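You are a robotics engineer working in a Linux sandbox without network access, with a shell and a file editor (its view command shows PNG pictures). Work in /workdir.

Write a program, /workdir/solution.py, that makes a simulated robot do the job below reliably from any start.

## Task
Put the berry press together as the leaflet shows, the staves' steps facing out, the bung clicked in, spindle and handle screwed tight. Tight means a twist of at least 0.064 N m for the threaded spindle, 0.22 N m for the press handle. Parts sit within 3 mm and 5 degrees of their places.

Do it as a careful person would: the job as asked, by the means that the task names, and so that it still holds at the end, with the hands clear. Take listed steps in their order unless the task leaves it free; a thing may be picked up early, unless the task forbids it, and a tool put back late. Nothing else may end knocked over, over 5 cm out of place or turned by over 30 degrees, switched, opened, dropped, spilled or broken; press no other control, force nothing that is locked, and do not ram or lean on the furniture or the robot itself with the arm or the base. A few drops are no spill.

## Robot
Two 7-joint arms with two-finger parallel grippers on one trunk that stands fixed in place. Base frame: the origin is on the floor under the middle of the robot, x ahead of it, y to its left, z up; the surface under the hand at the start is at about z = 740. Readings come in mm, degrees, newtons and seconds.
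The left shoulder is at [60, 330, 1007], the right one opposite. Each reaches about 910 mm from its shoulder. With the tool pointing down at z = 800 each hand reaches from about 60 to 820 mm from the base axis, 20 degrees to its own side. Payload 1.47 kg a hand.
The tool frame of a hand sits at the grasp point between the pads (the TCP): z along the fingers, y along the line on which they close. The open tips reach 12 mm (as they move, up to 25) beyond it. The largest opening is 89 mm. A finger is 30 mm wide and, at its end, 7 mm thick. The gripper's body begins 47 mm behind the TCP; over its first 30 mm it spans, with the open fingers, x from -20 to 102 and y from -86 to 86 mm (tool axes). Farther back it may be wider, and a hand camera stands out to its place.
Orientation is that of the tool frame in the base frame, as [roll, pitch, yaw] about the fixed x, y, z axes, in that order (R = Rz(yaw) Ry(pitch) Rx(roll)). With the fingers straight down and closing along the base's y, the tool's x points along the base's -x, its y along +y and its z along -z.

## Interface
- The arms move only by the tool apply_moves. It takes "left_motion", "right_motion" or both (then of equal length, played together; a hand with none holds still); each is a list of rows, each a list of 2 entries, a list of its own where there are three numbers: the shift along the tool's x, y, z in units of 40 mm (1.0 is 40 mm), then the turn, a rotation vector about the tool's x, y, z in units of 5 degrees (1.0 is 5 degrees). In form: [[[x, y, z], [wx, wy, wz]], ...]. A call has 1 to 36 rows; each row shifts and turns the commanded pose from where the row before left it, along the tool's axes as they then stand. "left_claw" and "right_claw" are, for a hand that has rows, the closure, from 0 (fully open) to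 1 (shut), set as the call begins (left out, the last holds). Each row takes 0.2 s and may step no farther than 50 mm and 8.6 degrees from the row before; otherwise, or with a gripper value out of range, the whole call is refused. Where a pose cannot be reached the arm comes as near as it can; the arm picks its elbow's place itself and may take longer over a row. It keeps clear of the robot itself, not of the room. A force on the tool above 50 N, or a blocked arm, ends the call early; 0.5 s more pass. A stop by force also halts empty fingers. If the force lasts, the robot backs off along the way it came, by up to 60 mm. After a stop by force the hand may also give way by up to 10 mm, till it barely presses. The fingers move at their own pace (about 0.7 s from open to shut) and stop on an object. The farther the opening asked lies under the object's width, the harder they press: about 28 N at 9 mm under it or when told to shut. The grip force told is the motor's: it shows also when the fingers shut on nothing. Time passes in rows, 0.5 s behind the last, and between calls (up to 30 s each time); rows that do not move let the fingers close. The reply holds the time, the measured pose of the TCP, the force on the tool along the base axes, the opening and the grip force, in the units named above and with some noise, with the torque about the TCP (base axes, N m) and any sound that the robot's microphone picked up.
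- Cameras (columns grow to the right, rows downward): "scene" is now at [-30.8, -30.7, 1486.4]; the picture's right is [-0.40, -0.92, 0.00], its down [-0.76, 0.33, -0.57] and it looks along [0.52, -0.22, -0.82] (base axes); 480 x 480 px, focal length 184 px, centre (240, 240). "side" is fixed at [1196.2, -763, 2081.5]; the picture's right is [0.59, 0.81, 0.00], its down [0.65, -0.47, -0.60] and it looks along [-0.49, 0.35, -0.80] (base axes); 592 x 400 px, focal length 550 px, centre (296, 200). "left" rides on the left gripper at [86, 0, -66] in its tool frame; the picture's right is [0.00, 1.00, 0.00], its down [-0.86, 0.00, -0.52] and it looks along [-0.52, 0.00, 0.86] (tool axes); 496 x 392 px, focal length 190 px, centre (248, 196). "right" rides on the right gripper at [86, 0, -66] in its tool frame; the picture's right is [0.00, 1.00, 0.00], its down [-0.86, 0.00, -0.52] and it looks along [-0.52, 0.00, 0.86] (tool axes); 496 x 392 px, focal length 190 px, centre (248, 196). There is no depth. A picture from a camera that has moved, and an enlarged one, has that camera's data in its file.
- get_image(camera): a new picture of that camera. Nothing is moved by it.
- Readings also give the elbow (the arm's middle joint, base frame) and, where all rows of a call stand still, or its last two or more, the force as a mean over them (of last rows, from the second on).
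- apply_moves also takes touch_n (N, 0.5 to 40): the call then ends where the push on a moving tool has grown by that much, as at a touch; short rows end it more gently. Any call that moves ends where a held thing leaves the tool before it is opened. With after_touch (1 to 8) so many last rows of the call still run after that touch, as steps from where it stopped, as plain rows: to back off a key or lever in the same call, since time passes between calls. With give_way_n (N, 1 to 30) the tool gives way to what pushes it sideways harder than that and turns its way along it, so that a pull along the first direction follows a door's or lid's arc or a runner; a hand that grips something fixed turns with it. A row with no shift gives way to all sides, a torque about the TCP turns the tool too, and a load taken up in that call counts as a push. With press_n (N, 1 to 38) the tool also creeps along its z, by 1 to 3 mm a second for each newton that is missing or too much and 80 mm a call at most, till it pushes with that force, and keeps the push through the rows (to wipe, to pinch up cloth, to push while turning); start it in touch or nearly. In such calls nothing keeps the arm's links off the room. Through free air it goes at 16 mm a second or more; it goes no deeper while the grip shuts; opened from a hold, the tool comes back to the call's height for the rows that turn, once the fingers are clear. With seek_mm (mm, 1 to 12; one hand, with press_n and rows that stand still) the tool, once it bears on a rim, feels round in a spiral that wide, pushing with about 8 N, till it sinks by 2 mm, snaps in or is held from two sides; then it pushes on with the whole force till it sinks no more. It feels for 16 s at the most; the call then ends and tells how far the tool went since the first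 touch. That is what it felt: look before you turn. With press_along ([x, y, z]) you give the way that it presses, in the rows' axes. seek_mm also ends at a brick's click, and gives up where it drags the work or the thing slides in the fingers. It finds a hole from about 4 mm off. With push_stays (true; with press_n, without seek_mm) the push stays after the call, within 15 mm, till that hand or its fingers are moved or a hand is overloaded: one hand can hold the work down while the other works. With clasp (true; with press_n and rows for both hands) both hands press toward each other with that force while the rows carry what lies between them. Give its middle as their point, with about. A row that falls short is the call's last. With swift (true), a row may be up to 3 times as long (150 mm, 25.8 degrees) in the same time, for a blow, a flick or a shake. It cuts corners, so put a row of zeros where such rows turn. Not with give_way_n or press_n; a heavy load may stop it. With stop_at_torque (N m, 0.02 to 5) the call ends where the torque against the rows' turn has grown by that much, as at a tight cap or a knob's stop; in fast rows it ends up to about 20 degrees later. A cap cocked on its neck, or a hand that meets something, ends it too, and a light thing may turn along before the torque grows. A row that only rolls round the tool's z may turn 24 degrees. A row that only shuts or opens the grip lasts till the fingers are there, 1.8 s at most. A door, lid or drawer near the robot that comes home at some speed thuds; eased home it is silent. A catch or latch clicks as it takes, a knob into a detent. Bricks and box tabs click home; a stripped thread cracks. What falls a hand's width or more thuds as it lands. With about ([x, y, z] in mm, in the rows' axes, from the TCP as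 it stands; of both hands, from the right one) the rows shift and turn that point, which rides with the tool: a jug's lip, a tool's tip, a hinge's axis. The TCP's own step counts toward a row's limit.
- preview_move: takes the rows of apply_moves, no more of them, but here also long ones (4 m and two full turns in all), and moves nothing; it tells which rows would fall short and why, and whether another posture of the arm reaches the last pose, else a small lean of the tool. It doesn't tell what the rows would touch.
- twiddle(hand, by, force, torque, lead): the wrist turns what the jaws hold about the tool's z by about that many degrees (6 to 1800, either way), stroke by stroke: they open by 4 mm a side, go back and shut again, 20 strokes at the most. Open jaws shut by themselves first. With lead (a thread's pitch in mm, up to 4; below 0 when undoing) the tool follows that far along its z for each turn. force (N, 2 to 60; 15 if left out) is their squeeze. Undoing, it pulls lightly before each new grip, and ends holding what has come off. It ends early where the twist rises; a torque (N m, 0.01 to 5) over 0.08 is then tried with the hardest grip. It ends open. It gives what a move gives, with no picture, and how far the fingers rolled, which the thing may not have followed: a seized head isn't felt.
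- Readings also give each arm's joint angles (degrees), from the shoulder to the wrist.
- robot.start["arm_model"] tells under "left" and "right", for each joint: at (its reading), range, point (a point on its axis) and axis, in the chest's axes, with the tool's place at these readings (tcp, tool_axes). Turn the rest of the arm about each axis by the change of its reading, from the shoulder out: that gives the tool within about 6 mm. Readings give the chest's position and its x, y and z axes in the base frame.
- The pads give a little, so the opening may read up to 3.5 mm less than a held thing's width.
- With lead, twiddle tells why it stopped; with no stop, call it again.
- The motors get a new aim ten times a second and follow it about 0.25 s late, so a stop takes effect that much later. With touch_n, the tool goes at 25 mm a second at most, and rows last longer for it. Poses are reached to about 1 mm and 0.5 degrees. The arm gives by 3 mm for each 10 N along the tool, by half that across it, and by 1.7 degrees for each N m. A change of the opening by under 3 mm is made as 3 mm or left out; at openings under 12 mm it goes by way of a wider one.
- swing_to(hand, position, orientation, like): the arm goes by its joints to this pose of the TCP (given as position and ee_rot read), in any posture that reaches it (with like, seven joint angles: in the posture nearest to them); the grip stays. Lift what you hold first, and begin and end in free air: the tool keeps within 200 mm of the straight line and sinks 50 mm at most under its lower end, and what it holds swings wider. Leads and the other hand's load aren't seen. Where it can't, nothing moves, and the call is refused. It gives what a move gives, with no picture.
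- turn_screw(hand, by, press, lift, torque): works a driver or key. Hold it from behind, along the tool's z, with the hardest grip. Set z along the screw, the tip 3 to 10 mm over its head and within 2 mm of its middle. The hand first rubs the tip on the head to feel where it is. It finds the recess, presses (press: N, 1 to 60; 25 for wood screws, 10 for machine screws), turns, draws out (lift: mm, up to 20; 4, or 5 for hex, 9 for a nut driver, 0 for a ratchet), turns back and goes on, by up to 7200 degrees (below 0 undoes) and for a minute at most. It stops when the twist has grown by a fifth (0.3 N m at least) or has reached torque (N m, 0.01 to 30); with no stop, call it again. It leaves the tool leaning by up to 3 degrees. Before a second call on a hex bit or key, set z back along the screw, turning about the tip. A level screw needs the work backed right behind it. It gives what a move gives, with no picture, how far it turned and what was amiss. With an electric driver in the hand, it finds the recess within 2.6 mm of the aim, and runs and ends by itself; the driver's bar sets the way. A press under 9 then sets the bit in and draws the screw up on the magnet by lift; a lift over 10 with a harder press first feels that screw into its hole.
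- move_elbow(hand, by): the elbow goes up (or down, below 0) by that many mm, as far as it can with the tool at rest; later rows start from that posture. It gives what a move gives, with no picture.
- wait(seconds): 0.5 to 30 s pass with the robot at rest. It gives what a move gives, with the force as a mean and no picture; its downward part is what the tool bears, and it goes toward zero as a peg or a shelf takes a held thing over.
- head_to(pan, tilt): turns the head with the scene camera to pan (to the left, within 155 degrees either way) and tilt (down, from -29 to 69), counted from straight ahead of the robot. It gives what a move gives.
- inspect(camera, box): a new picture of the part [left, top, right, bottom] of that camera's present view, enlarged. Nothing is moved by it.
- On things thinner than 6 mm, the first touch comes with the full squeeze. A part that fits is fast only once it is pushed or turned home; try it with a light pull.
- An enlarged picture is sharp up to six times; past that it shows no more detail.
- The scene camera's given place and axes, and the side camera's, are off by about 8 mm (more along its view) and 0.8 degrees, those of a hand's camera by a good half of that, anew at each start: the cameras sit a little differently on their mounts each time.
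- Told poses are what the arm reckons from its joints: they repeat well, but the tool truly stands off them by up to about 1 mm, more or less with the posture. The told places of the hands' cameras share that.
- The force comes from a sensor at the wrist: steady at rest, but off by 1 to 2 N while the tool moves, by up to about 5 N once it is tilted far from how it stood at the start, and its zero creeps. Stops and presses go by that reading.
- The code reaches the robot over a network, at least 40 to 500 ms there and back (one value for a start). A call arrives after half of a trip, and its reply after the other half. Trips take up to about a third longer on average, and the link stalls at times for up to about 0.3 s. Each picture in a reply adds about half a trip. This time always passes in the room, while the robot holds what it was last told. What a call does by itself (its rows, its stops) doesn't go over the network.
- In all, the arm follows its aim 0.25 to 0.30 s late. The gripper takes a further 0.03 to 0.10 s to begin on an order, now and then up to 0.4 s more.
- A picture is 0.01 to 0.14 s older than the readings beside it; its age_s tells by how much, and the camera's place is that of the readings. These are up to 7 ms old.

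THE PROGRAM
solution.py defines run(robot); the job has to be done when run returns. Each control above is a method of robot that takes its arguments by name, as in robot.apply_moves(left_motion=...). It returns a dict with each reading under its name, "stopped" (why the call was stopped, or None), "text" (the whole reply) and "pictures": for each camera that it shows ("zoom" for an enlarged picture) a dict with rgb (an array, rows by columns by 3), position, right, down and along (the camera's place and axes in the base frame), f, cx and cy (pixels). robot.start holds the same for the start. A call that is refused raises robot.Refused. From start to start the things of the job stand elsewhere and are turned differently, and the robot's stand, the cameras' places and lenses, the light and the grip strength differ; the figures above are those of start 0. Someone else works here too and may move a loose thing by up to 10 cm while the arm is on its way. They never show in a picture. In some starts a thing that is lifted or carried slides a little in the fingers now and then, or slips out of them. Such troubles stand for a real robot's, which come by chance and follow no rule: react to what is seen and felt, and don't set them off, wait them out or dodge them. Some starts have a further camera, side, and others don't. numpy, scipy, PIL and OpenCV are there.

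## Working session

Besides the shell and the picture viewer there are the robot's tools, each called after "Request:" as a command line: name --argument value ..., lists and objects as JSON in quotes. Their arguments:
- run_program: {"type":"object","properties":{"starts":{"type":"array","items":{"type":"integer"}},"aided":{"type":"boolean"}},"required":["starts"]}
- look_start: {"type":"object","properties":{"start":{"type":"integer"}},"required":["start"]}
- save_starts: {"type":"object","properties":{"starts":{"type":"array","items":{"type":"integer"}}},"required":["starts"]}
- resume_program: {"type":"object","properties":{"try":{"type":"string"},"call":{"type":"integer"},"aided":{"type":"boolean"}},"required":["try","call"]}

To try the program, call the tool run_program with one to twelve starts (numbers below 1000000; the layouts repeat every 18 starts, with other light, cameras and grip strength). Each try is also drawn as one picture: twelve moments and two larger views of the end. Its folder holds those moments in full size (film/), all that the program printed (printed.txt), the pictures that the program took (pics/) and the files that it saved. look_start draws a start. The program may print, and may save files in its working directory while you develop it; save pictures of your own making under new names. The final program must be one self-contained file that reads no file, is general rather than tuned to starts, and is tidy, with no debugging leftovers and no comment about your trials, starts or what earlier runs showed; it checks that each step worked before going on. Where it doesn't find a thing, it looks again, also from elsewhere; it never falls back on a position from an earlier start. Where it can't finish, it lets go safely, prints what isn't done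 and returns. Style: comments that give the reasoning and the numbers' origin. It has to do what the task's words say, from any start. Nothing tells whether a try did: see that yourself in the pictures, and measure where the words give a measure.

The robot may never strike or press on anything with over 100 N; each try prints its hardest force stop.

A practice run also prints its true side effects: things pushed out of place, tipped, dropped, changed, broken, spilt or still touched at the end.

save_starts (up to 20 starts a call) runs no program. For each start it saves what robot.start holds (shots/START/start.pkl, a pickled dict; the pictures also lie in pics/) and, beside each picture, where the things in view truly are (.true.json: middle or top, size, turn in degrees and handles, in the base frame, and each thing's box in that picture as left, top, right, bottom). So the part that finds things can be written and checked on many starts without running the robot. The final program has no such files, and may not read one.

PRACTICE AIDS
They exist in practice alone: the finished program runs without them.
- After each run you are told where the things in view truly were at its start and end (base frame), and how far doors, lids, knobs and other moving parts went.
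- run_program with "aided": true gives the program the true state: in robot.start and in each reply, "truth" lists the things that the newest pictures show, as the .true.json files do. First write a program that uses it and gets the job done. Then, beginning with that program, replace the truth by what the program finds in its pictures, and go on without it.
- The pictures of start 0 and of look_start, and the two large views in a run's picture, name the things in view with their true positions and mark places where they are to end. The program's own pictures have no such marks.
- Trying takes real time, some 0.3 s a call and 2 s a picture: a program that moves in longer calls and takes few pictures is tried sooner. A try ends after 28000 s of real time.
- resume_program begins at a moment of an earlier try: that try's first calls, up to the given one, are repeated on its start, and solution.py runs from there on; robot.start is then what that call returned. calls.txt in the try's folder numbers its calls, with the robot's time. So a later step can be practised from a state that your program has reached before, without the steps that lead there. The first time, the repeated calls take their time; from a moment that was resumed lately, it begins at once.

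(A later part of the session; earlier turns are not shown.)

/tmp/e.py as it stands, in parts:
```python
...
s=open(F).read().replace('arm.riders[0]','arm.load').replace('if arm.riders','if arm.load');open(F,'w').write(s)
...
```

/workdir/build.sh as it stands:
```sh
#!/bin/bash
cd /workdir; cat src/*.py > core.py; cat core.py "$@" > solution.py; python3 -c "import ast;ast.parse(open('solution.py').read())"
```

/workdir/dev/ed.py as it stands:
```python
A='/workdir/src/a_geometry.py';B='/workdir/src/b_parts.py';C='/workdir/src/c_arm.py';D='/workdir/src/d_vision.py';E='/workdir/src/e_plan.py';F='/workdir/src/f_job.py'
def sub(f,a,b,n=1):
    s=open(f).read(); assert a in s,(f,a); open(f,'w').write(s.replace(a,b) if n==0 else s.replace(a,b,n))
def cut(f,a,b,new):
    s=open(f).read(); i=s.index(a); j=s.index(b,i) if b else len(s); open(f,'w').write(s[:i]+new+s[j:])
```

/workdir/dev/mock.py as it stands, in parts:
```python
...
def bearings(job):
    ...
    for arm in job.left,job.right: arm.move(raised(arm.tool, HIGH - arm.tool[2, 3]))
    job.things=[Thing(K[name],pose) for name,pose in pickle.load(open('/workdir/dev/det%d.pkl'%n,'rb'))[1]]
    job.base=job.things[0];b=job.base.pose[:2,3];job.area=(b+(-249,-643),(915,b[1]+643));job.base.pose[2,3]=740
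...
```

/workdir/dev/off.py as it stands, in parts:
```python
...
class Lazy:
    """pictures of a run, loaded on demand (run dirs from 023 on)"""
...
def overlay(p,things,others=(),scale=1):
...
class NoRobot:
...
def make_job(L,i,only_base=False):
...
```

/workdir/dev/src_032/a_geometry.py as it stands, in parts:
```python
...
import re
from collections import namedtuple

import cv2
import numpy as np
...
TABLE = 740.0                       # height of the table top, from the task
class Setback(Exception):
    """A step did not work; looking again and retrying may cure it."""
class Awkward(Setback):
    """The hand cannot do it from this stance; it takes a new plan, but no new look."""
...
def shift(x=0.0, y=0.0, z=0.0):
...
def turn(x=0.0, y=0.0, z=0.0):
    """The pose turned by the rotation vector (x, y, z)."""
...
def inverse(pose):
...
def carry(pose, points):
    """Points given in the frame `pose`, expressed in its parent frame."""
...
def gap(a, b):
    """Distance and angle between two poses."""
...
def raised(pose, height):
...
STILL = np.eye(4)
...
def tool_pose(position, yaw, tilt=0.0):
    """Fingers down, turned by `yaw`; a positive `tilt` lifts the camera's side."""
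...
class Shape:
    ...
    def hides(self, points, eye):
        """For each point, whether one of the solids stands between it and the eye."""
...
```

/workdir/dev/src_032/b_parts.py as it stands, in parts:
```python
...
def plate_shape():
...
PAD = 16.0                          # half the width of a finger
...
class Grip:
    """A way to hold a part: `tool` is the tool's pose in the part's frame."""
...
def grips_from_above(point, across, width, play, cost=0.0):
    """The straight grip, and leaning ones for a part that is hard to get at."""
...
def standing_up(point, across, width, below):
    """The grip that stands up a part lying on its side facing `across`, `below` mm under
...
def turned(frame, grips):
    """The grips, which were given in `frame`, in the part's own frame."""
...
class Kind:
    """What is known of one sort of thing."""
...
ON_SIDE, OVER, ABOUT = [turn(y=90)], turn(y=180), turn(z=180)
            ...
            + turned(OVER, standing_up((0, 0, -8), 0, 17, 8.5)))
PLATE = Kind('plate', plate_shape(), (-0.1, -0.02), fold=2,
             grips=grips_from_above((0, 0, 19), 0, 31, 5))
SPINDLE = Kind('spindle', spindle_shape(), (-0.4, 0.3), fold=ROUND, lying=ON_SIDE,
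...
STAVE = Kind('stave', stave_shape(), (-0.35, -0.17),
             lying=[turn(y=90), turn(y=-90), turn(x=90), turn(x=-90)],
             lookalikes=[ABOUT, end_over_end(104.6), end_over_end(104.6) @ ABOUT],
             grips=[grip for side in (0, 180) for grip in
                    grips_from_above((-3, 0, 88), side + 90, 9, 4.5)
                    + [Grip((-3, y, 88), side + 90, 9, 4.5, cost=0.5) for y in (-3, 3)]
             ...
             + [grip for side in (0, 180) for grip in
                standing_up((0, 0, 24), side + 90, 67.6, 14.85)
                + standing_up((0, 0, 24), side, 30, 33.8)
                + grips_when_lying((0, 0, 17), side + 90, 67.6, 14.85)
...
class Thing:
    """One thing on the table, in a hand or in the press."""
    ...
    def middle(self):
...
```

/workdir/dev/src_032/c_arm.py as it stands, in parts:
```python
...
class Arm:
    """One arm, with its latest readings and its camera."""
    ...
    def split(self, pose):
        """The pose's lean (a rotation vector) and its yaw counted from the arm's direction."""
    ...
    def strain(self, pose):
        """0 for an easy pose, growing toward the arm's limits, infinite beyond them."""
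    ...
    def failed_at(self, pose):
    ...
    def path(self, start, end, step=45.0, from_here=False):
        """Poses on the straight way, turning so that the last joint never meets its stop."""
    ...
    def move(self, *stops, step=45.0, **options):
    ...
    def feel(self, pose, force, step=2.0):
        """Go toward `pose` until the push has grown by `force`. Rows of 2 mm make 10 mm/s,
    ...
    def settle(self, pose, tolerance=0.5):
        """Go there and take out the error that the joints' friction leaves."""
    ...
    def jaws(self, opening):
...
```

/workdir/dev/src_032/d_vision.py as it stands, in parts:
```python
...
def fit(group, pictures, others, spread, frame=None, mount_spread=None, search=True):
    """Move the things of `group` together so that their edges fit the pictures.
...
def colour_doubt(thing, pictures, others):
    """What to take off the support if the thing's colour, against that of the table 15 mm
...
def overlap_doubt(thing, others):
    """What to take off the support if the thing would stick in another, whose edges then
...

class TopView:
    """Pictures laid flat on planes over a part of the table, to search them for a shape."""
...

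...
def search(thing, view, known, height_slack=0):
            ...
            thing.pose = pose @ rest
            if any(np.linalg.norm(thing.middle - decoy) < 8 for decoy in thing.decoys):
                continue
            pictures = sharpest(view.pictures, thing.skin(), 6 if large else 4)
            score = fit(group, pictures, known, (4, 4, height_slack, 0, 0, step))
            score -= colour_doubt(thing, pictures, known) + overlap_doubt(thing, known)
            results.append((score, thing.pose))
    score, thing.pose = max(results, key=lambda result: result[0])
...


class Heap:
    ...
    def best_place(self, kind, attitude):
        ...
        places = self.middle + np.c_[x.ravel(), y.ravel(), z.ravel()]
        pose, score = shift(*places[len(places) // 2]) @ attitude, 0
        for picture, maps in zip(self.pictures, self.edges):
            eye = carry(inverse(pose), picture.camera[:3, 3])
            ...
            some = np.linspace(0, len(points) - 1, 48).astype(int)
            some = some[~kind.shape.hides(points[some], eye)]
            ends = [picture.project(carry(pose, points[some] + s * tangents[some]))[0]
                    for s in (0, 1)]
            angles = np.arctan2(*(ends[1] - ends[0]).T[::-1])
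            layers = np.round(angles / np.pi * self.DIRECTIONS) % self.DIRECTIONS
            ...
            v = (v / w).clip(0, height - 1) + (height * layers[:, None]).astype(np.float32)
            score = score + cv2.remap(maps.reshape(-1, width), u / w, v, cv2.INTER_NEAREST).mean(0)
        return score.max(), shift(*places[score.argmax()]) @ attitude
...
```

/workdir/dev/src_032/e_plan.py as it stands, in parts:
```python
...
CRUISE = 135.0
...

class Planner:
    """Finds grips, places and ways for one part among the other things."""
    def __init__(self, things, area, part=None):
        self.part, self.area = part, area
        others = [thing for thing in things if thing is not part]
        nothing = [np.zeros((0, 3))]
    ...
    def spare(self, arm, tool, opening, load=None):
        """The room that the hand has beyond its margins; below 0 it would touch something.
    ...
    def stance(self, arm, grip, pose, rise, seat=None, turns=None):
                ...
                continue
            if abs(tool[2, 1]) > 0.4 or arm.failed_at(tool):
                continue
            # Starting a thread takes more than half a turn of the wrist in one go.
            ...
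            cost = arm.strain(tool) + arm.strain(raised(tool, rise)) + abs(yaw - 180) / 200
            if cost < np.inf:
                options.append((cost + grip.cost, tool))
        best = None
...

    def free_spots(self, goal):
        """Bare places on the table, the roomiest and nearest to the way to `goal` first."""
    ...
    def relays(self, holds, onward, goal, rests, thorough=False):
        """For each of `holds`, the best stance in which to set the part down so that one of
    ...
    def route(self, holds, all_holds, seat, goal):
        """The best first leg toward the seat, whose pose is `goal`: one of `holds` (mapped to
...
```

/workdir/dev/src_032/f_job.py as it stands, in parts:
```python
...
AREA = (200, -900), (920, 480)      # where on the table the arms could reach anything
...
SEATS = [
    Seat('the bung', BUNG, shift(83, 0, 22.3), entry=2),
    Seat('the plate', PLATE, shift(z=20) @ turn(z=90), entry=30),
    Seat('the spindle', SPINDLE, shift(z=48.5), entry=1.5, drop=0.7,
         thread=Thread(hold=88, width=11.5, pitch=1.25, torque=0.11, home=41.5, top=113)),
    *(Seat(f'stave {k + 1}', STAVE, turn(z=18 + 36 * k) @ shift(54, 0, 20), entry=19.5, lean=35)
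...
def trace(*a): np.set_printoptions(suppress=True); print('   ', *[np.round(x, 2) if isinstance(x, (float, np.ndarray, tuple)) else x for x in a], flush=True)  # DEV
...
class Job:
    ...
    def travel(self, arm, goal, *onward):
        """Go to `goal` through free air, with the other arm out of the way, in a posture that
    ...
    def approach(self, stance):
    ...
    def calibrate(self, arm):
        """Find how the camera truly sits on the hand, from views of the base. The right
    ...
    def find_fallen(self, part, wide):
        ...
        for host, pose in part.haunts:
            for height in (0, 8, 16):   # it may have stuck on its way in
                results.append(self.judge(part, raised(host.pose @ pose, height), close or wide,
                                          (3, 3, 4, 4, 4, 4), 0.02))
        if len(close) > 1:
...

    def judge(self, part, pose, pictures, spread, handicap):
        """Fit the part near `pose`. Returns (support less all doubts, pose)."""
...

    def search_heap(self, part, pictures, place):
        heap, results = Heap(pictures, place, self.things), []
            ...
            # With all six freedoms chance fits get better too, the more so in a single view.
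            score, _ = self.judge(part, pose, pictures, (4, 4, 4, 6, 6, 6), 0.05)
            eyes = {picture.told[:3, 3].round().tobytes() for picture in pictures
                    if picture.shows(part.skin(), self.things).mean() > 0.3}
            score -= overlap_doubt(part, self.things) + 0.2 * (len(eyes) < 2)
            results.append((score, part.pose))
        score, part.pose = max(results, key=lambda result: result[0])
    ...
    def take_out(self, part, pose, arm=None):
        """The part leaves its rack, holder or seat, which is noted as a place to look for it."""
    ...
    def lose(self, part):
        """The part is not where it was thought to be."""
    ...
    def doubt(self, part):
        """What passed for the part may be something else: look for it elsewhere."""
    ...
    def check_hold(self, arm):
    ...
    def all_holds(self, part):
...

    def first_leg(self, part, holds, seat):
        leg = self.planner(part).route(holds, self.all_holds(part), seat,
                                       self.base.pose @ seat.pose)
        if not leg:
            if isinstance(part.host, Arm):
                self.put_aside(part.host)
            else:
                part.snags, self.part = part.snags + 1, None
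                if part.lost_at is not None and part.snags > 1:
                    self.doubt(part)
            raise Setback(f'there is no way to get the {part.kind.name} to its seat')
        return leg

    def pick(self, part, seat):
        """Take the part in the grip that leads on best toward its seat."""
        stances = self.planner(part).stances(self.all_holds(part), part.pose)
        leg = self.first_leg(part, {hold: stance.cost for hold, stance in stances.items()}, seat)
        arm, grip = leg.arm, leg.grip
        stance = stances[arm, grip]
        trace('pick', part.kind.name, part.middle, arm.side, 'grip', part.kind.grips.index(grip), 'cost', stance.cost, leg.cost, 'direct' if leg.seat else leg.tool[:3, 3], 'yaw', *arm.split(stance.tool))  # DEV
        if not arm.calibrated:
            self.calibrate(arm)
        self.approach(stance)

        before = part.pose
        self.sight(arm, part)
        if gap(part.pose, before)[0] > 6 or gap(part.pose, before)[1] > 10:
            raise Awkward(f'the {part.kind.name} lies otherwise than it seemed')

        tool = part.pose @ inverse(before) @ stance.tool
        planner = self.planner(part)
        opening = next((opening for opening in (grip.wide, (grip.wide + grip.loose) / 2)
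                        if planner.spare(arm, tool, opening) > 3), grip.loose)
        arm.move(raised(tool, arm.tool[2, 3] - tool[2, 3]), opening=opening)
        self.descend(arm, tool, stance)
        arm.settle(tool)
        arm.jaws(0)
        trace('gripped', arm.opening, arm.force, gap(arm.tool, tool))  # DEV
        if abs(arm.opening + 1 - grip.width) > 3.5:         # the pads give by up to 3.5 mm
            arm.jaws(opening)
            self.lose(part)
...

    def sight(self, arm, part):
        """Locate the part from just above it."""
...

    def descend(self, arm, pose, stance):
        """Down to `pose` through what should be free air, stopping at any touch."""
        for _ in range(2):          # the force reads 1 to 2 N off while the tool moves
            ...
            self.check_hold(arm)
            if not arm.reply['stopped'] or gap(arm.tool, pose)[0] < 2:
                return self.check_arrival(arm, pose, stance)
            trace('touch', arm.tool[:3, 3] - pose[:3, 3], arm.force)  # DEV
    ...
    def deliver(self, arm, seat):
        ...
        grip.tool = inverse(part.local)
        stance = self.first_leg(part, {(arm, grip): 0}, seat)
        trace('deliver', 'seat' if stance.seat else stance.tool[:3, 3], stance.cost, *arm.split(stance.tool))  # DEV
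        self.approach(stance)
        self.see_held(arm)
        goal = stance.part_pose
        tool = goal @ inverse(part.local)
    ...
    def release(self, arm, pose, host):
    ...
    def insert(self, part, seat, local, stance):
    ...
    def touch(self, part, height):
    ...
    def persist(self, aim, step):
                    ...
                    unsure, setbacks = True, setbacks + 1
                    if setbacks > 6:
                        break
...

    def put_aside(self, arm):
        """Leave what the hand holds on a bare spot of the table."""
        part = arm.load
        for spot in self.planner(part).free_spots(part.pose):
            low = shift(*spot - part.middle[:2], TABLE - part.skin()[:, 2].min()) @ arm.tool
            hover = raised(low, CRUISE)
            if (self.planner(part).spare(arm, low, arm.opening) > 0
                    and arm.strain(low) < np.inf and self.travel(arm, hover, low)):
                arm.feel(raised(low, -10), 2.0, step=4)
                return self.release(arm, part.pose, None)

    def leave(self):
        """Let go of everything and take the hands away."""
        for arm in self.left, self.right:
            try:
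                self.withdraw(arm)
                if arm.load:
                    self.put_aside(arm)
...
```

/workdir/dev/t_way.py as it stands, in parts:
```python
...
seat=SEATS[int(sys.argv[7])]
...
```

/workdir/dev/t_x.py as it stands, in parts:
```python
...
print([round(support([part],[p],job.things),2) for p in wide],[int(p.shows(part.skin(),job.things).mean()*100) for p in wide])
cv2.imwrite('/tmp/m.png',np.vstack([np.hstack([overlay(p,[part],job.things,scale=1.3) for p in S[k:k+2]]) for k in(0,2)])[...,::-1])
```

```bash
cd /workdir/dev; cat > /tmp/e1.py <<'E'
import sys; sys.path.insert(0,'/workdir/dev')
from ed import *
# --- parts
sub(B,"""                standing_up((0, 0, 24), side + 90, 67.6, 14.85)
                + standing_up((0, 0, 24), side, 30, 33.8)""","""                standing_up((0, 0, 31), side + 90, 67.6, 14.85)
                + standing_up((0, 0, 31), side, 30, 33.8)""")
sub(B,"""PLATE = Kind('plate', plate_shape(), (-0.1, -0.02), fold=2,
             grips=grips_from_above((0, 0, 19), 0, 31, 5))""","""# A plate that has landed on its cleat is turned over in two steps, by way of its rim.
PLATE = Kind('plate', plate_shape(), (-0.1, -0.02), fold=2, lying=ON_SIDE + [OVER],
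             grips=grips_from_above((0, 0, 19), 0, 31, 5)
             + [Grip((-8, 0, 2), 0, 81, 4, 50, -PAD, cost=4)]
             + turned(OVER, [Grip((-8, 0, -17), 0, 81, 4, 55, -PAD, cost=4)]))""")
# --- vision
sub(D,"""            if any(np.linalg.norm(thing.middle - decoy) < 8 for decoy in thing.decoys):
                continue
""","")
sub(D,"""            score -= colour_doubt(thing, pictures, known) + overlap_doubt(thing, known)
""","""            score -= (colour_doubt(thing, pictures, known) + overlap_doubt(thing, known)
                      + decoy_doubt(thing))
""")
sub(D,"""class TopView:""","""def decoy_doubt(thing):
    \"\"\"What to take off the support for the times that the thing was sought there in vain.\"\"\"
    return 0.15 * sum(np.linalg.norm(thing.middle - decoy) < 10 for decoy in thing.decoys)


class TopView:""")
sub(D,"""        pose, score = shift(*places[len(places) // 2]) @ attitude, 0
""","""        pose, score = shift(*places[len(places) // 2]) @ attitude, np.zeros(len(places))
""")
sub(D,"""            some = some[~kind.shape.hides(points[some], eye)]
""","""            some = some[~kind.shape.hides(points[some], eye)]
            if not len(some):
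                continue
""")
sub(D,"score = score + cv2.remap(","score += cv2.remap(")
# --- planner
sub(E,"""            if abs(tool[2, 1]) > 0.4 or arm.failed_at(tool):
                continue""","""            if abs(tool[2, 1]) > 0.7 or arm.failed_at(tool):
                continue""")
sub(E,"""            if cost < np.inf:
                options.append((cost + grip.cost, tool))""","""            if cost < np.inf:       # jaws are best kept level
                options.append((cost + grip.cost + 20 * tool[2, 1] ** 2, tool))""")
sub(E,"""class Planner:""",'''def makeshift_grips(part):
    """Grips with level jaws, wherever the part, as it lies now, goes between the pads."""
    skin, grips = part.skin(), []
    for yaw, tilt in product(range(0, 360, 15), (0, 20, -20, 40, -40)):
        frame = tool_pose(part.middle, yaw, tilt)
        points = carry(inverse(frame), skin)
        for x, depth in product(range(-50, 51, 10), (7, 11, 16, 24)):
            between = points[abs(points[:, 0] - x) < PAD]
            tip = between[:, 2].min(initial=np.inf) + depth
            held = between[between[:, 2] < tip]
            low, high = held[:, 1].min(initial=0), held[:, 1].max(initial=0)
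            # Both pads have to touch it 3 mm inside their edges, or it would squirt out.
            inside = held[(abs(held[:, 0] - x) < PAD - 3) & (held[:, 2] < tip - 3)]
            near, far = (inside[abs(inside[:, 1] - y) < 0.8][:, ::2] for y in (low, high))
            if not len(near) or not len(far) or not 4 < high - low < 82:
                continue
            skew = cKDTree(near).query(far)[0].min() / (high - low)
            if skew < 0.5:          # the pads' friction
                lever = np.linalg.norm(near.mean(0))
                grips.append(Grip(carry(frame, (x, (low + high) / 2, tip)), yaw, high - low, 2.5,
                                  tilt, cost=10 * skew + lever / 8 + abs(tilt) / 10 + 20 / depth))
    return turned(inverse(part.pose), grips)


class Planner:''')
sub(E,"""        self.part, self.area = part, area
""","""        self.things, self.part, self.area = things, part, area
""")
sub(E,"""    def free_spots(self, goal):""",'''    def makeshift_stance(self, arms):
        """The best stance in which to take the part anyhow, or None."""
        rise, best = self.rise(self.part.pose), None
        with_part = Planner(self.things, self.area)     # which the open hand must clear too
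        for grip in sorted(makeshift_grips(self.part), key=lambda grip: grip.cost):
            if best and grip.cost > best.cost:
                break
            found = [with_part.stance(arm, grip, self.part.pose, rise, turns=[STILL])
                     for arm in arms]
            best = min(filter(None, found + [best]), key=lambda s: s.cost, default=None)
        return best

    def free_spots(self, goal):''')
sub(A,"from collections import namedtuple\n","from collections import namedtuple\nfrom itertools import product\n")
# --- job
sub(F,"""            for height in (0, 8, 16):   # it may have stuck on its way in
                results.append(self.judge(part, raised(host.pose @ pose, height), close or wide,
                                          (3, 3, 4, 4, 4, 4), 0.02))""","""            for height in (0, 7, 14, 21):   # it may have stuck on its way in
                results.append(self.judge(part, raised(host.pose @ pose, height), close or wide,
                                          (4, 4, 4, 5, 5, 5)))""")
cut(F,"    def judge(self","    def search_heap",'''    def judge(self, part, pose, pictures, spread):
        """Fit the part near `pose`. Returns (support, pose)."""
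        part.pose = pose
        return fit([part], pictures, self.things, spread) - decoy_doubt(part), part.pose

''')
sub(F,"""            score, _ = self.judge(part, pose, pictures, (4, 4, 4, 6, 6, 6), 0.05)
""","""            score = self.judge(part, pose, pictures, (4, 4, 4, 6, 6, 6))[0] - 0.05
""")
sub(F,"""            score -= overlap_doubt(part, self.things) + 0.2 * (len(eyes) < 2)
""","""            score -= (colour_doubt(part, pictures, self.things) + overlap_doubt(part, self.things)
                      + 0.2 * (len(eyes) < 2))
""")
cut(F,"    def first_leg(","    def sight(",'''    def first_leg(self, part, holds, seat):
        return self.planner(part).route(holds, self.all_holds(part), seat,
                                        self.base.pose @ seat.pose)

    def pick(self, part, seat):
        """Take the part in the grip that leads on best toward its seat."""
        stances = self.planner(part).stances(self.all_holds(part), part.pose)
        leg = self.first_leg(part, {hold: stance.cost for hold, stance in stances.items()}, seat)
        if leg:
            stance = stances[leg.arm, leg.grip]
            trace('pick', part.kind.name, part.middle, leg.arm.side, 'grip', part.kind.grips.index(leg.grip), 'cost', stance.cost, leg.cost, 'direct' if leg.seat else leg.tool[:3, 3], 'yaw', *leg.arm.split(stance.tool))  # DEV
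            return self.take(part, stance, seat)
        part.snags, self.part = part.snags + 1, None
        if part.snags > 1 or not part.host:     # a stave in the rack first waits its turn
            self.dislodge(part, seat)
        raise Awkward(f'there is no way to get the {part.kind.name} to its seat')

    def dislodge(self, part, seat):
        """Take the part anyhow and put it down in the open. If it is hemmed in, do that with
        a loose part next to it."""
        near = cKDTree(part.skin())
        gaps = {thing: near.query(thing.skin())[0].min() for thing in self.things
                if thing.kind.grips and not thing.host or thing is part}
        for thing in sorted((thing for thing in gaps if gaps[thing] < 25), key=gaps.get):
            stance = self.planner(thing).makeshift_stance((self.right, self.left))
            trace('makeshift', thing.kind.name, stance and (stance.cost, stance.grip.width, *stance.tool[:3, 3], *stance.tool[:3, 2]))  # DEV
            if stance:
                self.take(thing, stance, seat)
                if stance.arm.load:
                    self.put_aside(stance.arm)
                raise Setback(f'the {thing.kind.name} had to be moved into the open')
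        self.doubt(part)
        raise Setback(f'the fingers cannot get at the {part.kind.name}')

    def take(self, part, stance, seat):
        """Grip the part and lift it."""
        arm, grip = stance.arm, stance.grip
        if not arm.calibrated:
            self.calibrate(arm)
        self.approach(stance)

        before = part.pose
        self.sight(arm, part)
        if gap(part.pose, before)[0] > 6 or gap(part.pose, before)[1] > 10:
            raise Awkward(f'the {part.kind.name} lies otherwise than it seemed')

        tool = part.pose @ inverse(before) @ stance.tool
        planner = self.planner(part)
        opening = next((opening for opening in (grip.wide, (grip.wide + grip.loose) / 2)
                        if planner.spare(arm, tool, opening) > 3), grip.loose)
        arm.move(raised(tool, arm.tool[2, 3] - tool[2, 3]), opening=opening)
        self.descend(arm, tool, stance, slack=3.5)      # the shallowest grip is twice as deep
        if not arm.reply['stopped']:
            arm.settle(tool)
        arm.jaws(0)
        trace('gripped', arm.opening, arm.force, gap(arm.tool, tool))  # DEV
        # The pads give by up to 3.5 mm. A part that is gripped askew turns flat between them.
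        least = grip.width - 4.5 if grip in part.kind.grips else 0.4 * grip.width
        if not least < arm.opening < grip.width + 2.5:
            arm.jaws(opening)
            self.lose(part)
            raise Setback(f'the fingers did not get the {part.kind.name}')
        self.take_out(part, tool @ inverse(grip.tool), arm)
        arm.grip, arm.grasp = grip, arm.opening
        f0 = arm.force  # DEV
        arm.feel(raised(tool, 30), 8.0, step=8)
        trace('lifted', part.kind.name, arm.force - f0, arm.force, arm.reply['stopped'])  # DEV
        self.check_hold(arm)
        if arm.reply['stopped']:    # no loose part resists that much
            arm.move(tool)
            if gap(part.pose, self.base.pose @ seat.pose)[0] < 15:      # it has caught in its seat
                return self.release(arm, self.base.pose @ raised(seat.pose, -seat.drop), self.base)
            self.release(arm, part.pose, None)
            self.doubt(part)
            raise Setback(f'what the fingers took for the {part.kind.name} is stuck')
        part.lost_at, part.decoys = None, []
        arm.move(raised(tool, stance.hover[2, 3] - stance.tool[2, 3]))
        self.check_hold(arm)

''')
sub(F,'''    def descend(self, arm, pose, stance):
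        """Down to `pose` through what should be free air, stopping at any touch."""''','''    def descend(self, arm, pose, stance, slack=2.0):
        """Down to `pose`, or to within `slack` of it, through what should be free air."""''')
sub(F,"gap(arm.tool, pose)[0] < 2:\n                return self.check_arrival","gap(arm.tool, pose)[0] < slack:\n                return self.check_arrival")
sub(F,"""        stance = self.first_leg(part, {(arm, grip): 0}, seat)
""","""        stance = self.first_leg(part, {(arm, grip): 0}, seat)
        if not stance:
            self.put_aside(arm)
            raise Setback(f'the {part.kind.name} cannot get to its seat as it is held')
""")
cut(F,"    def put_aside(","    def leave(",'''    def put_aside(self, arm):
        """Leave what the hand holds on a bare spot in easy reach, to settle as it will."""
        part = arm.load
        planner = self.planner(part)
        for spot in planner.free_spots(shift(400, 120 * arm.sign)):
            low = shift(*spot - part.middle[:2], TABLE - part.skin()[:, 2].min()) @ arm.tool
            if (np.linalg.norm(spot - arm.shoulder[:2]) < 580 and arm.strain(low) < np.inf
                    and planner.spare(arm, raised(low, 4), arm.grip.loose) > 0
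                    and self.travel(arm, raised(low, CRUISE), low)):
                arm.feel(raised(low, 15), 3.0, step=5)
                arm.feel(raised(low, -15), 2.0)
                trace('aside', arm.tool[:3, 3] - low[:3, 3], arm.force)  # DEV
                self.check_hold(arm)
                self.release(arm, part.pose, None)
                return self.lose(part)

''')
sub(F,"if setbacks > 6:","if setbacks > 7:")
E
python3 /tmp/e1.py; cd ..; ./build.sh; cd dev; cat >> t_way.py <<'E'
if not leg:
    t0=time.time();G=makeshift_grips(part);print(len(G),'grips',time.time()-t0);s=job.planner(part).makeshift_stance((job.right,job.left))
    print('makeshift',s and (s.arm.side,s.cost,s.grip.cost,s.grip.width,s.tool),time.time()-t0)
E
python3 t_way.py 032_start237 141 block 284 24 755 14 | grep -v stances; python3 t_way.py 032_start236 157 block 478 -114 755 14| grep -v stances; python3 t_way.py 032_start234 38 bung 375 -226 769 0; python3 t_way.py 032_start229 31 bung 735 132 748 0; python3 t_way.py 032_start228 56 bung 378 -209 755 0
```

```text
[284.13  23.99 754.85] [[  0.57  -0.     0.82 270.29]
 [  0.82   0.    -0.57  33.69]
 [  0.     1.     0.   754.85]
 [  0.     0.     0.     1.  ]]
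leg (15, np.float64(15.48618372971836), array([[ -0.87,   0.5 ,   0.  , 304.91],
       [ -0.5 ,  -0.87,  -0.  ,  -2.72],
       [ -0.  ,  -0.  ,   1.  , 740.  ],
       [  0.  ,   0.  ,   0.  ,   1.  ]])) 0.5411946773529053
[ 477.95 -114.19  754.85] [[   0.2    -0.      0.98  461.4 ]
 [   0.98    0.     -0.2  -110.76]
 [   0.      1.      0.    754.85]
 [   0.      0.      0.      1.  ]]
leg (17, np.float64(27.82217829302084), array([[  0.5 ,  -0.  ,  -0.87, 470.8 ],
       [  0.87,   0.  ,   0.5 , -31.18],
       [  0.  ,  -1.  ,   0.  , 754.85],
       [  0.  ,   0.  ,   0.  ,   1.  ]])) 10.889328956604004
[ 375.11 -226.5   769.65] [[  -0.02   -0.91    0.42  367.64]
 [  -0.06    0.42    0.91 -242.83]
 [  -1.     -0.01   -0.06  770.76]
 [   0.      0.      0.      1.  ]]
stances []
leg None 11.001228332519531
692 grips 0.16090869903564453
makeshift ('left', np.float64(6.4061455312563265), np.float64(3.926201851870097), np.float64(37.029933716126614), array([[   0.87,   -0.5 ,   -0.  ,  366.62],
       [  -0.5 ,   -0.87,    0.  , -221.21],
       [  -0.  ,   -0.  ,   -1.  ,  796.41],
       [   0.  ,    0.  ,    0.  ,    1.  ]])) 0.8942298889160156
[735.1  132.71 748.55] [[ -0.     0.68  -0.73 748.24]
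 [ -0.    -0.73  -0.68 145.01]
 [ -1.     0.     0.   748.55]
 [  0.     0.     0.     1.  ]]
stances []
leg None 6.938909292221069
646 grips 0.15863251686096191
makeshift ('left', np.float64(6.320420895938215), np.float64(4.2523371728902575), np.float64(38.54510554126091), array([[  0.81,  -0.5 ,   0.3 , 737.54],
       [ -0.47,  -0.87,  -0.17, 130.81],
       [  0.34,   0.  ,  -0.94, 769.37],
       [  0.  ,   0.  ,   0.  ,   1.  ]])) 0.5260231494903564
[ 378.87 -209.87  754.51] [[   0.16   -0.99   -0.02  379.15]
 [  -0.45   -0.09    0.89 -225.83]
 [  -0.88   -0.13   -0.46  762.83]
 [   0.      0.      0.      1.  ]]
stances [('right', 10, np.float64(25.7)), ('right', 14, np.float64(25.7)), ('right', 16, np.float64(15.9)), ('left', 10, np.float64(17.9))]
leg (16, np.float64(24.510387288165195), array([[ -0.  ,  -0.5 ,   0.87, 341.11],
       [  0.  ,  -0.87,  -0.5 ,  -3.43],
       [  1.  ,   0.  ,   0.  , 748.55],
       [  0.  ,   0.  ,   0.  ,   1.  ]])) 6.897344350814819
```

```bash
cd /workdir/dev; python3 t_way.py 032_start229 183 stave 654 -3 753 5; python3 t_way.py 032_start230 85 plate 399 -305 779 1; python3 t_way.py 032_start238 160 plate 369 -312 757 1
```

```text
[654.23  -3.44 753.77] [[  0.43   0.45   0.79 613.17]
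 [  0.55   0.56  -0.62  28.96]
 [ -0.72   0.7   -0.01 754.11]
 [  0.     0.     0.     1.  ]]
stances []
leg None 14.137259721755981
56 grips 0.14212918281555176
makeshift ('left', np.float64(12.262629540371222), np.float64(10.180352490776253), np.float64(28.613101128325127), array([[  0.71,  -0.71,  -0.  , 615.04],
       [ -0.71,  -0.71,   0.  ,  28.08],
       [ -0.  ,  -0.  ,  -1.  , 768.76],
       [  0.  ,   0.  ,   0.  ,   1.  ]])) 0.31954240798950195
[ 399.31 -304.96  778.77] [[   0.94    0.11   -0.32  404.78]
 [  -0.26    0.84   -0.47 -296.9 ]
 [   0.22    0.53    0.82  764.84]
 [   0.      0.      0.      1.  ]]
stances [('right', 0, np.float64(6.8)), ('right', 1, np.float64(15.2)), ('right', 2, np.float64(8.7)), ('right', 4, np.float64(11.6))]
leg (0, np.float64(0.35971994288784315), array([[  -0.  ,    1.  ,    0.  ,  455.34],
       [  -1.  ,   -0.  ,    0.  , -201.56],
       [  -0.  ,    0.  ,    1.  ,  760.  ],
       [   0.  ,    0.  ,    0.  ,    1.  ]])) 0.002290010452270508
[ 369.02 -312.11  757.02] [[   0.79    0.62    0.    369.02]
 [   0.62   -0.79   -0.   -312.1 ]
 [  -0.      0.     -1.    774.02]
 [   0.      0.      0.      1.  ]]
stances [('right', 6, np.float64(11.9)), ('left', 6, np.float64(10.0))]
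leg None 3.8113017082214355
1264 grips 0.26711297035217285
makeshift ('right', np.float64(3.9943671947254726), np.float64(1.9777965906909016), np.float64(80.62225908129398), array([[   1.  ,   -0.  ,   -0.  ,  369.02],
       [  -0.  ,   -1.  ,   -0.  , -312.1 ],
       [  -0.  ,    0.  ,   -1.  ,  765.14],
       [   0.  ,    0.  ,    0.  ,    1.  ]])) 0.725569486618042
```

```bash
cd /workdir/dev; cat > /tmp/t.py <<'E'
import sys; sys.path.insert(0,'/workdir/dev')
from off import *
a=Arm(NoRobot(),'right');part=Thing(PLATE);P=Planner([],AREA,part)
for gi in 5,6:
  g=PLATE.grips[gi]
  for ri,r in enumerate(PLATE.rests):
    for s in PLATE.symmetries:
      T=shift(450,-200,TABLE)@r@s@g.tool
      if -T[2,2]>0.4:
        part.pose=shift(450,-200,TABLE)@r
        print(gi,ri,T[:3,2],T[2,3],'spare',P.spare(a,T,g.loose),'self',Planner([part],AREA).spare(a,T,g.loose), 'tipcorners',carry(inverse(part.pose)@T,[(-16,0,15),(16,0,15),(-16,0,-25),(16,0,-25)])[:,::2].round().tolist())
E
python3 /tmp/t.py
```

```text
5 0 [-0.77  0.   -0.64] 763.8817360065905 spare 25.92708443195329 self 2.899993896484375 tipcorners [[-8.0, 2.0], [-29.0, 26.0], [23.0, 28.0], [2.0, 52.0]]
5 0 [ 0.77 -0.   -0.64] 763.8817360065905 spare 25.92708443195329 self 2.899993896484375 tipcorners [[8.0, 2.0], [29.0, 26.0], [-23.0, 28.0], [-2.0, 52.0]]
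5 1 [-0.64 -0.   -0.77] 773.7860562682857 spare -13.04623473815002 self -13.04623473815002 tipcorners [[8.0, 2.0], [29.0, 26.0], [-23.0, 28.0], [-2.0, 52.0]]
6 1 [ 0.57  0.   -0.82] 775.6886619203673 spare -0.1829082273087579 self -0.1829082273087579 tipcorners [[8.0, 17.0], [26.0, -9.0], [-25.0, -6.0], [-6.0, -32.0]]
6 2 [-0.82  0.   -0.57] 778.6950977798058 spare 40.773425297122685 self 2.899993896484375 tipcorners [[8.0, 17.0], [26.0, -9.0], [-25.0, -6.0], [-6.0, -32.0]]
6 2 [ 0.82  0.   -0.57] 778.6950977798058 spare 40.773425297122685 self 2.899993896484375 tipcorners [[-8.0, 17.0], [-26.0, -9.0], [25.0, -6.0], [6.0, -32.0]]
```

```bash
cd /workdir/dev; cat > /tmp/e2.py <<'E'
import sys; sys.path.insert(0,'/workdir/dev')
from ed import *
sub(B,"""             + [Grip((-8, 0, 2), 0, 81, 4, 50, -PAD, cost=4)]
             + turned(OVER, [Grip((-8, 0, -17), 0, 81, 4, 55, -PAD, cost=4)]))""","""             + [Grip((-3, 0, 2), 0, 81, 4, 55, -PAD, cost=4)]
             + turned(OVER, [Grip((-3, 0, -16), 0, 81, 4, 55, -PAD, cost=4)]))""")
sub(E,"""    skin, grips = part.skin(), []
    for yaw, tilt in product(range(0, 360, 15), (0, 20, -20, 40, -40)):
""","""    skin, grips = part.skin(), []
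    x, y = np.linalg.eigh(np.cov(skin[:, :2].T))[1][:, 1]       # the way that it is longest
    yaws = np.degrees(np.arctan2(y, x)) + np.arange(0, 360, 15)
    for yaw, tilt in product(yaws, (0, 20, -20, 40, -40)):
""")
sub(E,"abs(tilt) / 10 + 20 / depth","abs(tilt) / 10 + 40 / depth")
E
python3 /tmp/e2.py; cd ..; ./build.sh; cd dev; python3 t_way.py 032_start234 38 bung 375 -226 769 0 | tail -5; python3 t_way.py 032_start229 31 bung 735 132 748 0| tail -5;  python3 t_way.py 032_start229 183 stave 654 -3 753 5| tail -5;  python3 t_way.py 032_start238 160 plate 369 -312 757 1| tail -5
```

```text
604 grips 0.16468381881713867
makeshift ('right', np.float64(8.97808788600872), np.float64(6.563086234364487), np.float64(36.618719327489494), array([[   0.85,   -0.42,   -0.31,  373.72],
       [  -0.39,   -0.91,    0.14, -225.65],
       [  -0.34,   -0.  ,   -0.94,  794.42],
       [   0.  ,    0.  ,    0.  ,    1.  ]])) 1.0335774421691895
596 grips 0.16637015342712402
makeshift ('left', np.float64(7.050524507789556), np.float64(4.9721523705484305), np.float64(38.4115675997557), array([[  0.8 ,  -0.53,   0.29, 737.55],
       [ -0.5 ,  -0.85,  -0.18, 130.73],
       [  0.34,   0.  ,  -0.94, 769.19],
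       [  0.  ,   0.  ,   0.  ,   1.  ]])) 0.5072400569915771
118 grips 0.150648832321167
makeshift ('right', np.float64(7.984301938661227), np.float64(4.262443059839286), np.float64(26.410065028891665), array([[ -0.78,   0.63,   0.  , 654.14],
       [  0.63,   0.78,  -0.  ,  -3.54],
       [ -0.  ,   0.  ,  -1.  , 767.78],
       [  0.  ,   0.  ,   0.  ,   1.  ]])) 0.34180593490600586
1484 grips 0.23337817192077637
makeshift ('right', np.float64(4.797728066814255), np.float64(2.7774511617243904), np.float64(81.20233121696776), array([[   0.99,    0.13,   -0.  ,  359.1 ],
       [   0.13,   -0.99,   -0.  , -313.36],
       [  -0.  ,    0.  ,   -1.  ,  764.96],
       [   0.  ,    0.  ,    0.  ,    1.  ]])) 0.6371183395385742
```

```bash
cd /workdir/dev; python3 t_fall.py 032_start235 158 stave 5 423.68 -205.39 913.73 11 | grep -v lookalike | cut -c1-200 | tail -14;  python3 t_fall.py 032_start239 54 spindle 5 503.99 -382.21 928.42 2 | grep -v lookalike | cut -c1-200 | tail -14
```

```text
    fallen [ 423.68 -205.39  913.73] 0.4 [ 424.46 -193.18  827.71] [0.04 0.25 0.97] -7.3
    fallen [ 423.68 -205.39  740.  ] 0.61 [ 464.39 -274.76  849.55] [-0.12 -0.04 -0.99] 2.31
    find stave [0.48, 0.25, 0.4, 0.61] [ 464.39 -274.76  847.24] [-0.12 -0.04 -0.99] [ 0.    1.   -0.04]
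cpu 91.31771779060364
stances []
    fallen [ 503.99 -382.21  928.42] 0.63 [ 504.1  -382.26  815.13] [-0. -0.  1.] 0.12
    find spindle [0.31, 0.27, 0.63] [ 504.1  -382.26  815.01] [-0. -0.  1.] [1.   0.01 0.  ]
cpu 24.288804292678833
stances [('right', 0, np.float64(0.0)), ('right', 1, np.float64(3.0)), ('right', 2, np.float64(3.0)), ('right', 3, np.float64(6.0)), ('right', 4, np.float64(6.0)), ('right', 5, np.float64(2.0)), ('rig
leg 0 0.35539856094706407 [[  -0.26    0.97    0.    505.78]
 [  -0.97   -0.26    0.   -300.01]
 [  -0.      0.      1.    788.5 ]
 [   0.      0.      0.      1.  ]] 0.004266262054443359Traceback (most recent call last):
  File "/workdir/dev/t_fall.py", line 11, in <module>
    t0=time.time();leg=job.first_leg(part,{h:s.cost for h,s in st.items()},seat);print('leg',K.grips.index(leg.grip),leg.cost,leg.part_pose,time.time()-t0)
                                                                                                           ^^^^^^^^
AttributeError: 'NoneType' object has no attribute 'grip'
```

```bash
cd /workdir/dev; cat > /tmp/t.py <<'E'
import sys; sys.path.insert(0,'/workdir/dev')
from off import *
L=Lazy('/workdir/runs/032_start235');i=158;job=make_job(L,i+1);close=[L[k] for k in range(i+13,i+18)]
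part=next(t for t in job.inventory if t.kind is STAVE and t not in job.things)
print([ (t['name'],t['centre']) for t in L.raw[171]['truth'] if 'stave' in t['name'] and t['centre'][2]>815])
pose=job.base.pose@SEATS[11].pose
for h in 0,7,14,21:
    s,p=job.judge(part,raised(pose,h),close,(4,4,4,5,5,5));print(h,s,part.middle,p[:3,2],colour_doubt(part,close,job.things))
cv2.imwrite('/tmp/m.png',np.hstack([overlay(p,[part],job.things+[part],scale=1.2) for p in close[:3]])[...,::-1])
L=Lazy('/workdir/runs/032_start238');job=make_job(L,160);part=next(t for t in job.things if t.kind is PLATE);P=job.planner(part)
H=job.all_holds(part);goal=job.base.pose@SEATS[1].pose
last={h:s.cost for h,s in P.stances([h for h in H if h[0].side=='right'],goal,SEATS[1]).items()};print([(PLATE.grips.index(h[1]),c) for h,c in last.items()])
bl=P.relays(H,last,goal,PLATE.rests[:1],True);print([(h[0].side,PLATE.grips.index(h[1]),c.cost) for h,c in bl.items()])
E
python3 /tmp/t.py
```

```text
[('oak stave', [425.0, -194.0, 828.0])]
0 0.40038537266508695 [ 425.47 -204.27  814.72] [ 0.07 -0.05  1.  ] 0.3
7 0.3742759400901679 [ 426.29 -204.64  822.5 ] [ 0.06 -0.07  1.  ] 0.3
14 0.3930007863398322 [ 427.32 -205.28  829.43] [ 0.09 -0.03  1.  ] 0.3
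21 0.3727217465088507 [ 426.8  -206.85  831.64] [ 0.06 -0.06  1.  ] 0.3
[(0, np.float64(0.340293242842487))]
[('right', 0, np.float64(8.365277048246037)), ('right', 1, np.float64(11.58067223481111)), ('right', 2, np.float64(11.365276447882398)), ('right', 3, np.float64(14.875308906328002)), ('right', 4, np.float64(14.638765072524858)), ('left', 3, np.float64(14.649173875947982)), ('left', 4, np.float64(15.620900448828163)), ('left', 5, np.float64(12.912632499601585)), ('right', 5, np.float64(13.099972569178792)), ('left', 1, np.float64(11.860713873867955)), ('left', 2, np.float64(12.417041543359838)), ('left', 0, np.float64(9.417042248464107))]
```

View /tmp/m.png

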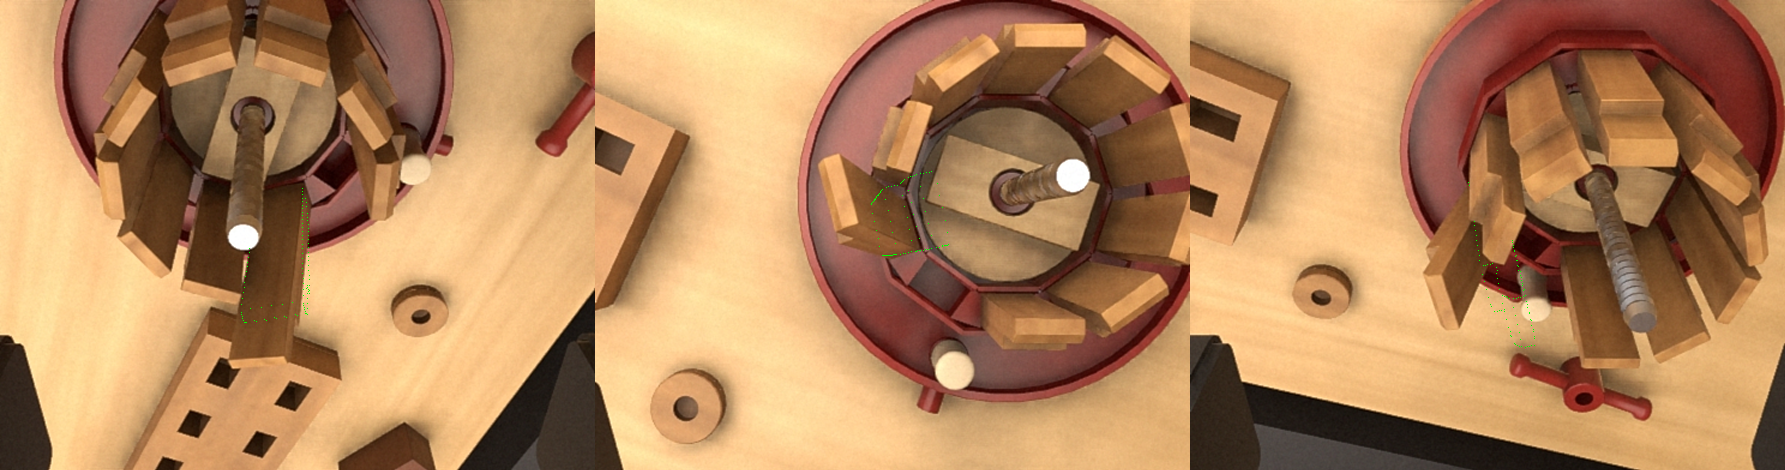

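```bash
cd /workdir/dev; cat > /tmp/t.py <<'E'
import sys; sys.path.insert(0,'/workdir/dev')
from off import *
a=Arm(NoRobot(),'right');part=Thing(PLATE);P=Planner([],AREA,part)
for gi in 5,6:
  g=PLATE.grips[gi]
  for ri,r in enumerate(PLATE.rests):
    for s in PLATE.symmetries:
      T=shift(450,-200,TABLE)@r@s@g.tool
      if -T[2,2]>0.4:
        part.pose=shift(450,-200,TABLE)@r
        print(gi,ri,T[:3,2],T[2,3],'spare',P.spare(a,T,g.loose),'self',Planner([part],AREA).spare(a,T,g.loose), 'tipcorners',carry(inverse(part.pose)@T,[(-16,0,15),(16,0,15),(-16,0,-25),(16,0,-25)])[:,::2].round().tolist())
E
python3 /tmp/t.py
```

```text
5 0 [-0.82  0.   -0.57] 763.6950977798058 spare 25.773425297122685 self 2.899993896484375 tipcorners [[-3.0, 2.0], [-21.0, 28.0], [30.0, 25.0], [11.0, 51.0]]
5 0 [ 0.82 -0.   -0.57] 763.6950977798058 spare 25.773425297122685 self 2.899993896484375 tipcorners [[3.0, 2.0], [21.0, 28.0], [-30.0, 25.0], [-11.0, 51.0]]
5 1 [-0.57 -0.   -0.82] 780.6886619203673 spare 24.817091772691356 self 2.899993896484375 tipcorners [[3.0, 2.0], [21.0, 28.0], [-30.0, 25.0], [-11.0, 51.0]]
6 1 [ 0.57  0.   -0.82] 780.6886619203673 spare 24.817091772691242 self 2.899993896484375 tipcorners [[3.0, 16.0], [21.0, -10.0], [-30.0, -7.0], [-11.0, -33.0]]
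6 2 [-0.82  0.   -0.57] 779.6950977798058 spare 41.773425297122685 self 2.899993896484375 tipcorners [[3.0, 16.0], [21.0, -10.0], [-30.0, -7.0], [-11.0, -33.0]]
6 2 [ 0.82  0.   -0.57] 779.6950977798058 spare 41.773425297122685 self 2.899993896484375 tipcorners [[-3.0, 16.0], [-21.0, -10.0], [30.0, -7.0], [11.0, -33.0]]
```

```bash
cd /workdir/dev; cat > /tmp/t.py <<'E'
import sys; sys.path.insert(0,'/workdir/dev')
from off import *
L=Lazy('/workdir/runs/032_start238');job=make_job(L,160);part=next(t for t in job.things if t.kind is PLATE);P=job.planner(part)
print(part.pose,[(h[0].side,PLATE.grips.index(h[1])) for h in P.stances(job.all_holds(part),part.pose)])
for spot in P.free_spots(job.base.pose)[:3]:
  for yaw in range(0,360,60):
    pose=shift(*spot,TABLE)@turn(z=yaw)@PLATE.rests[1]
    print(spot,yaw,[(h[0].side,PLATE.grips.index(h[1])) for h in P.stances(job.all_holds(part),pose)])
E
python3 /tmp/t.py;  python3 t_way.py 032_start238 160 plate 369 -312 757 1
```

```text
[[   0.79    0.62    0.    369.02]
 [   0.62   -0.79   -0.   -312.1 ]
 [  -0.      0.     -1.    774.02]
 [   0.      0.      0.      1.  ]] []
[ 385.47 -344.2 ] 0 [('left', 6)]
[ 385.47 -344.2 ] 60 []
[ 385.47 -344.2 ] 120 [('right', 4), ('right', 6), ('left', 4)]
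[ 385.47 -344.2 ] 180 [('left', 4), ('left', 5)]
[ 385.47 -344.2 ] 240 [('right', 4)]
[ 385.47 -344.2 ] 300 [('right', 5)]
[ 325.47 -344.2 ] 0 [('right', 5), ('left', 6)]
[ 325.47 -344.2 ] 60 [('right', 4), ('right', 5), ('right', 6), ('left', 4), ('left', 5)]
[ 325.47 -344.2 ] 120 [('right', 4), ('right', 5), ('right', 6), ('left', 4)]
[ 325.47 -344.2 ] 180 [('right', 6), ('left', 4), ('left', 5)]
[ 325.47 -344.2 ] 240 [('right', 4), ('right', 5)]
[ 325.47 -344.2 ] 300 [('right', 5), ('right', 6)]
[ 425.47 -304.2 ] 0 [('left', 6)]
[ 425.47 -304.2 ] 60 [('right', 6)]
[ 425.47 -304.2 ] 120 []
[ 425.47 -304.2 ] 180 [('left', 4), ('left', 5)]
[ 425.47 -304.2 ] 240 [('right', 4), ('right', 5)]
[ 425.47 -304.2 ] 300 [('right', 4)]
[ 369.02 -312.11  757.02] [[   0.79    0.62    0.    369.02]
 [   0.62   -0.79   -0.   -312.1 ]
 [  -0.      0.     -1.    774.02]
 [   0.      0.      0.      1.  ]]
stances []
leg None 3.7222139835357666
1484 grips 0.27245640754699707
makeshift ('right', np.float64(4.797728066814255), np.float64(2.7774511617243904), np.float64(81.20233121696776), array([[   0.99,    0.13,   -0.  ,  359.1 ],
       [   0.13,   -0.99,   -0.  , -313.36],
       [  -0.  ,    0.  ,   -1.  ,  764.96],
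       [   0.  ,    0.  ,    0.  ,    1.  ]])) 0.7383995056152344
```

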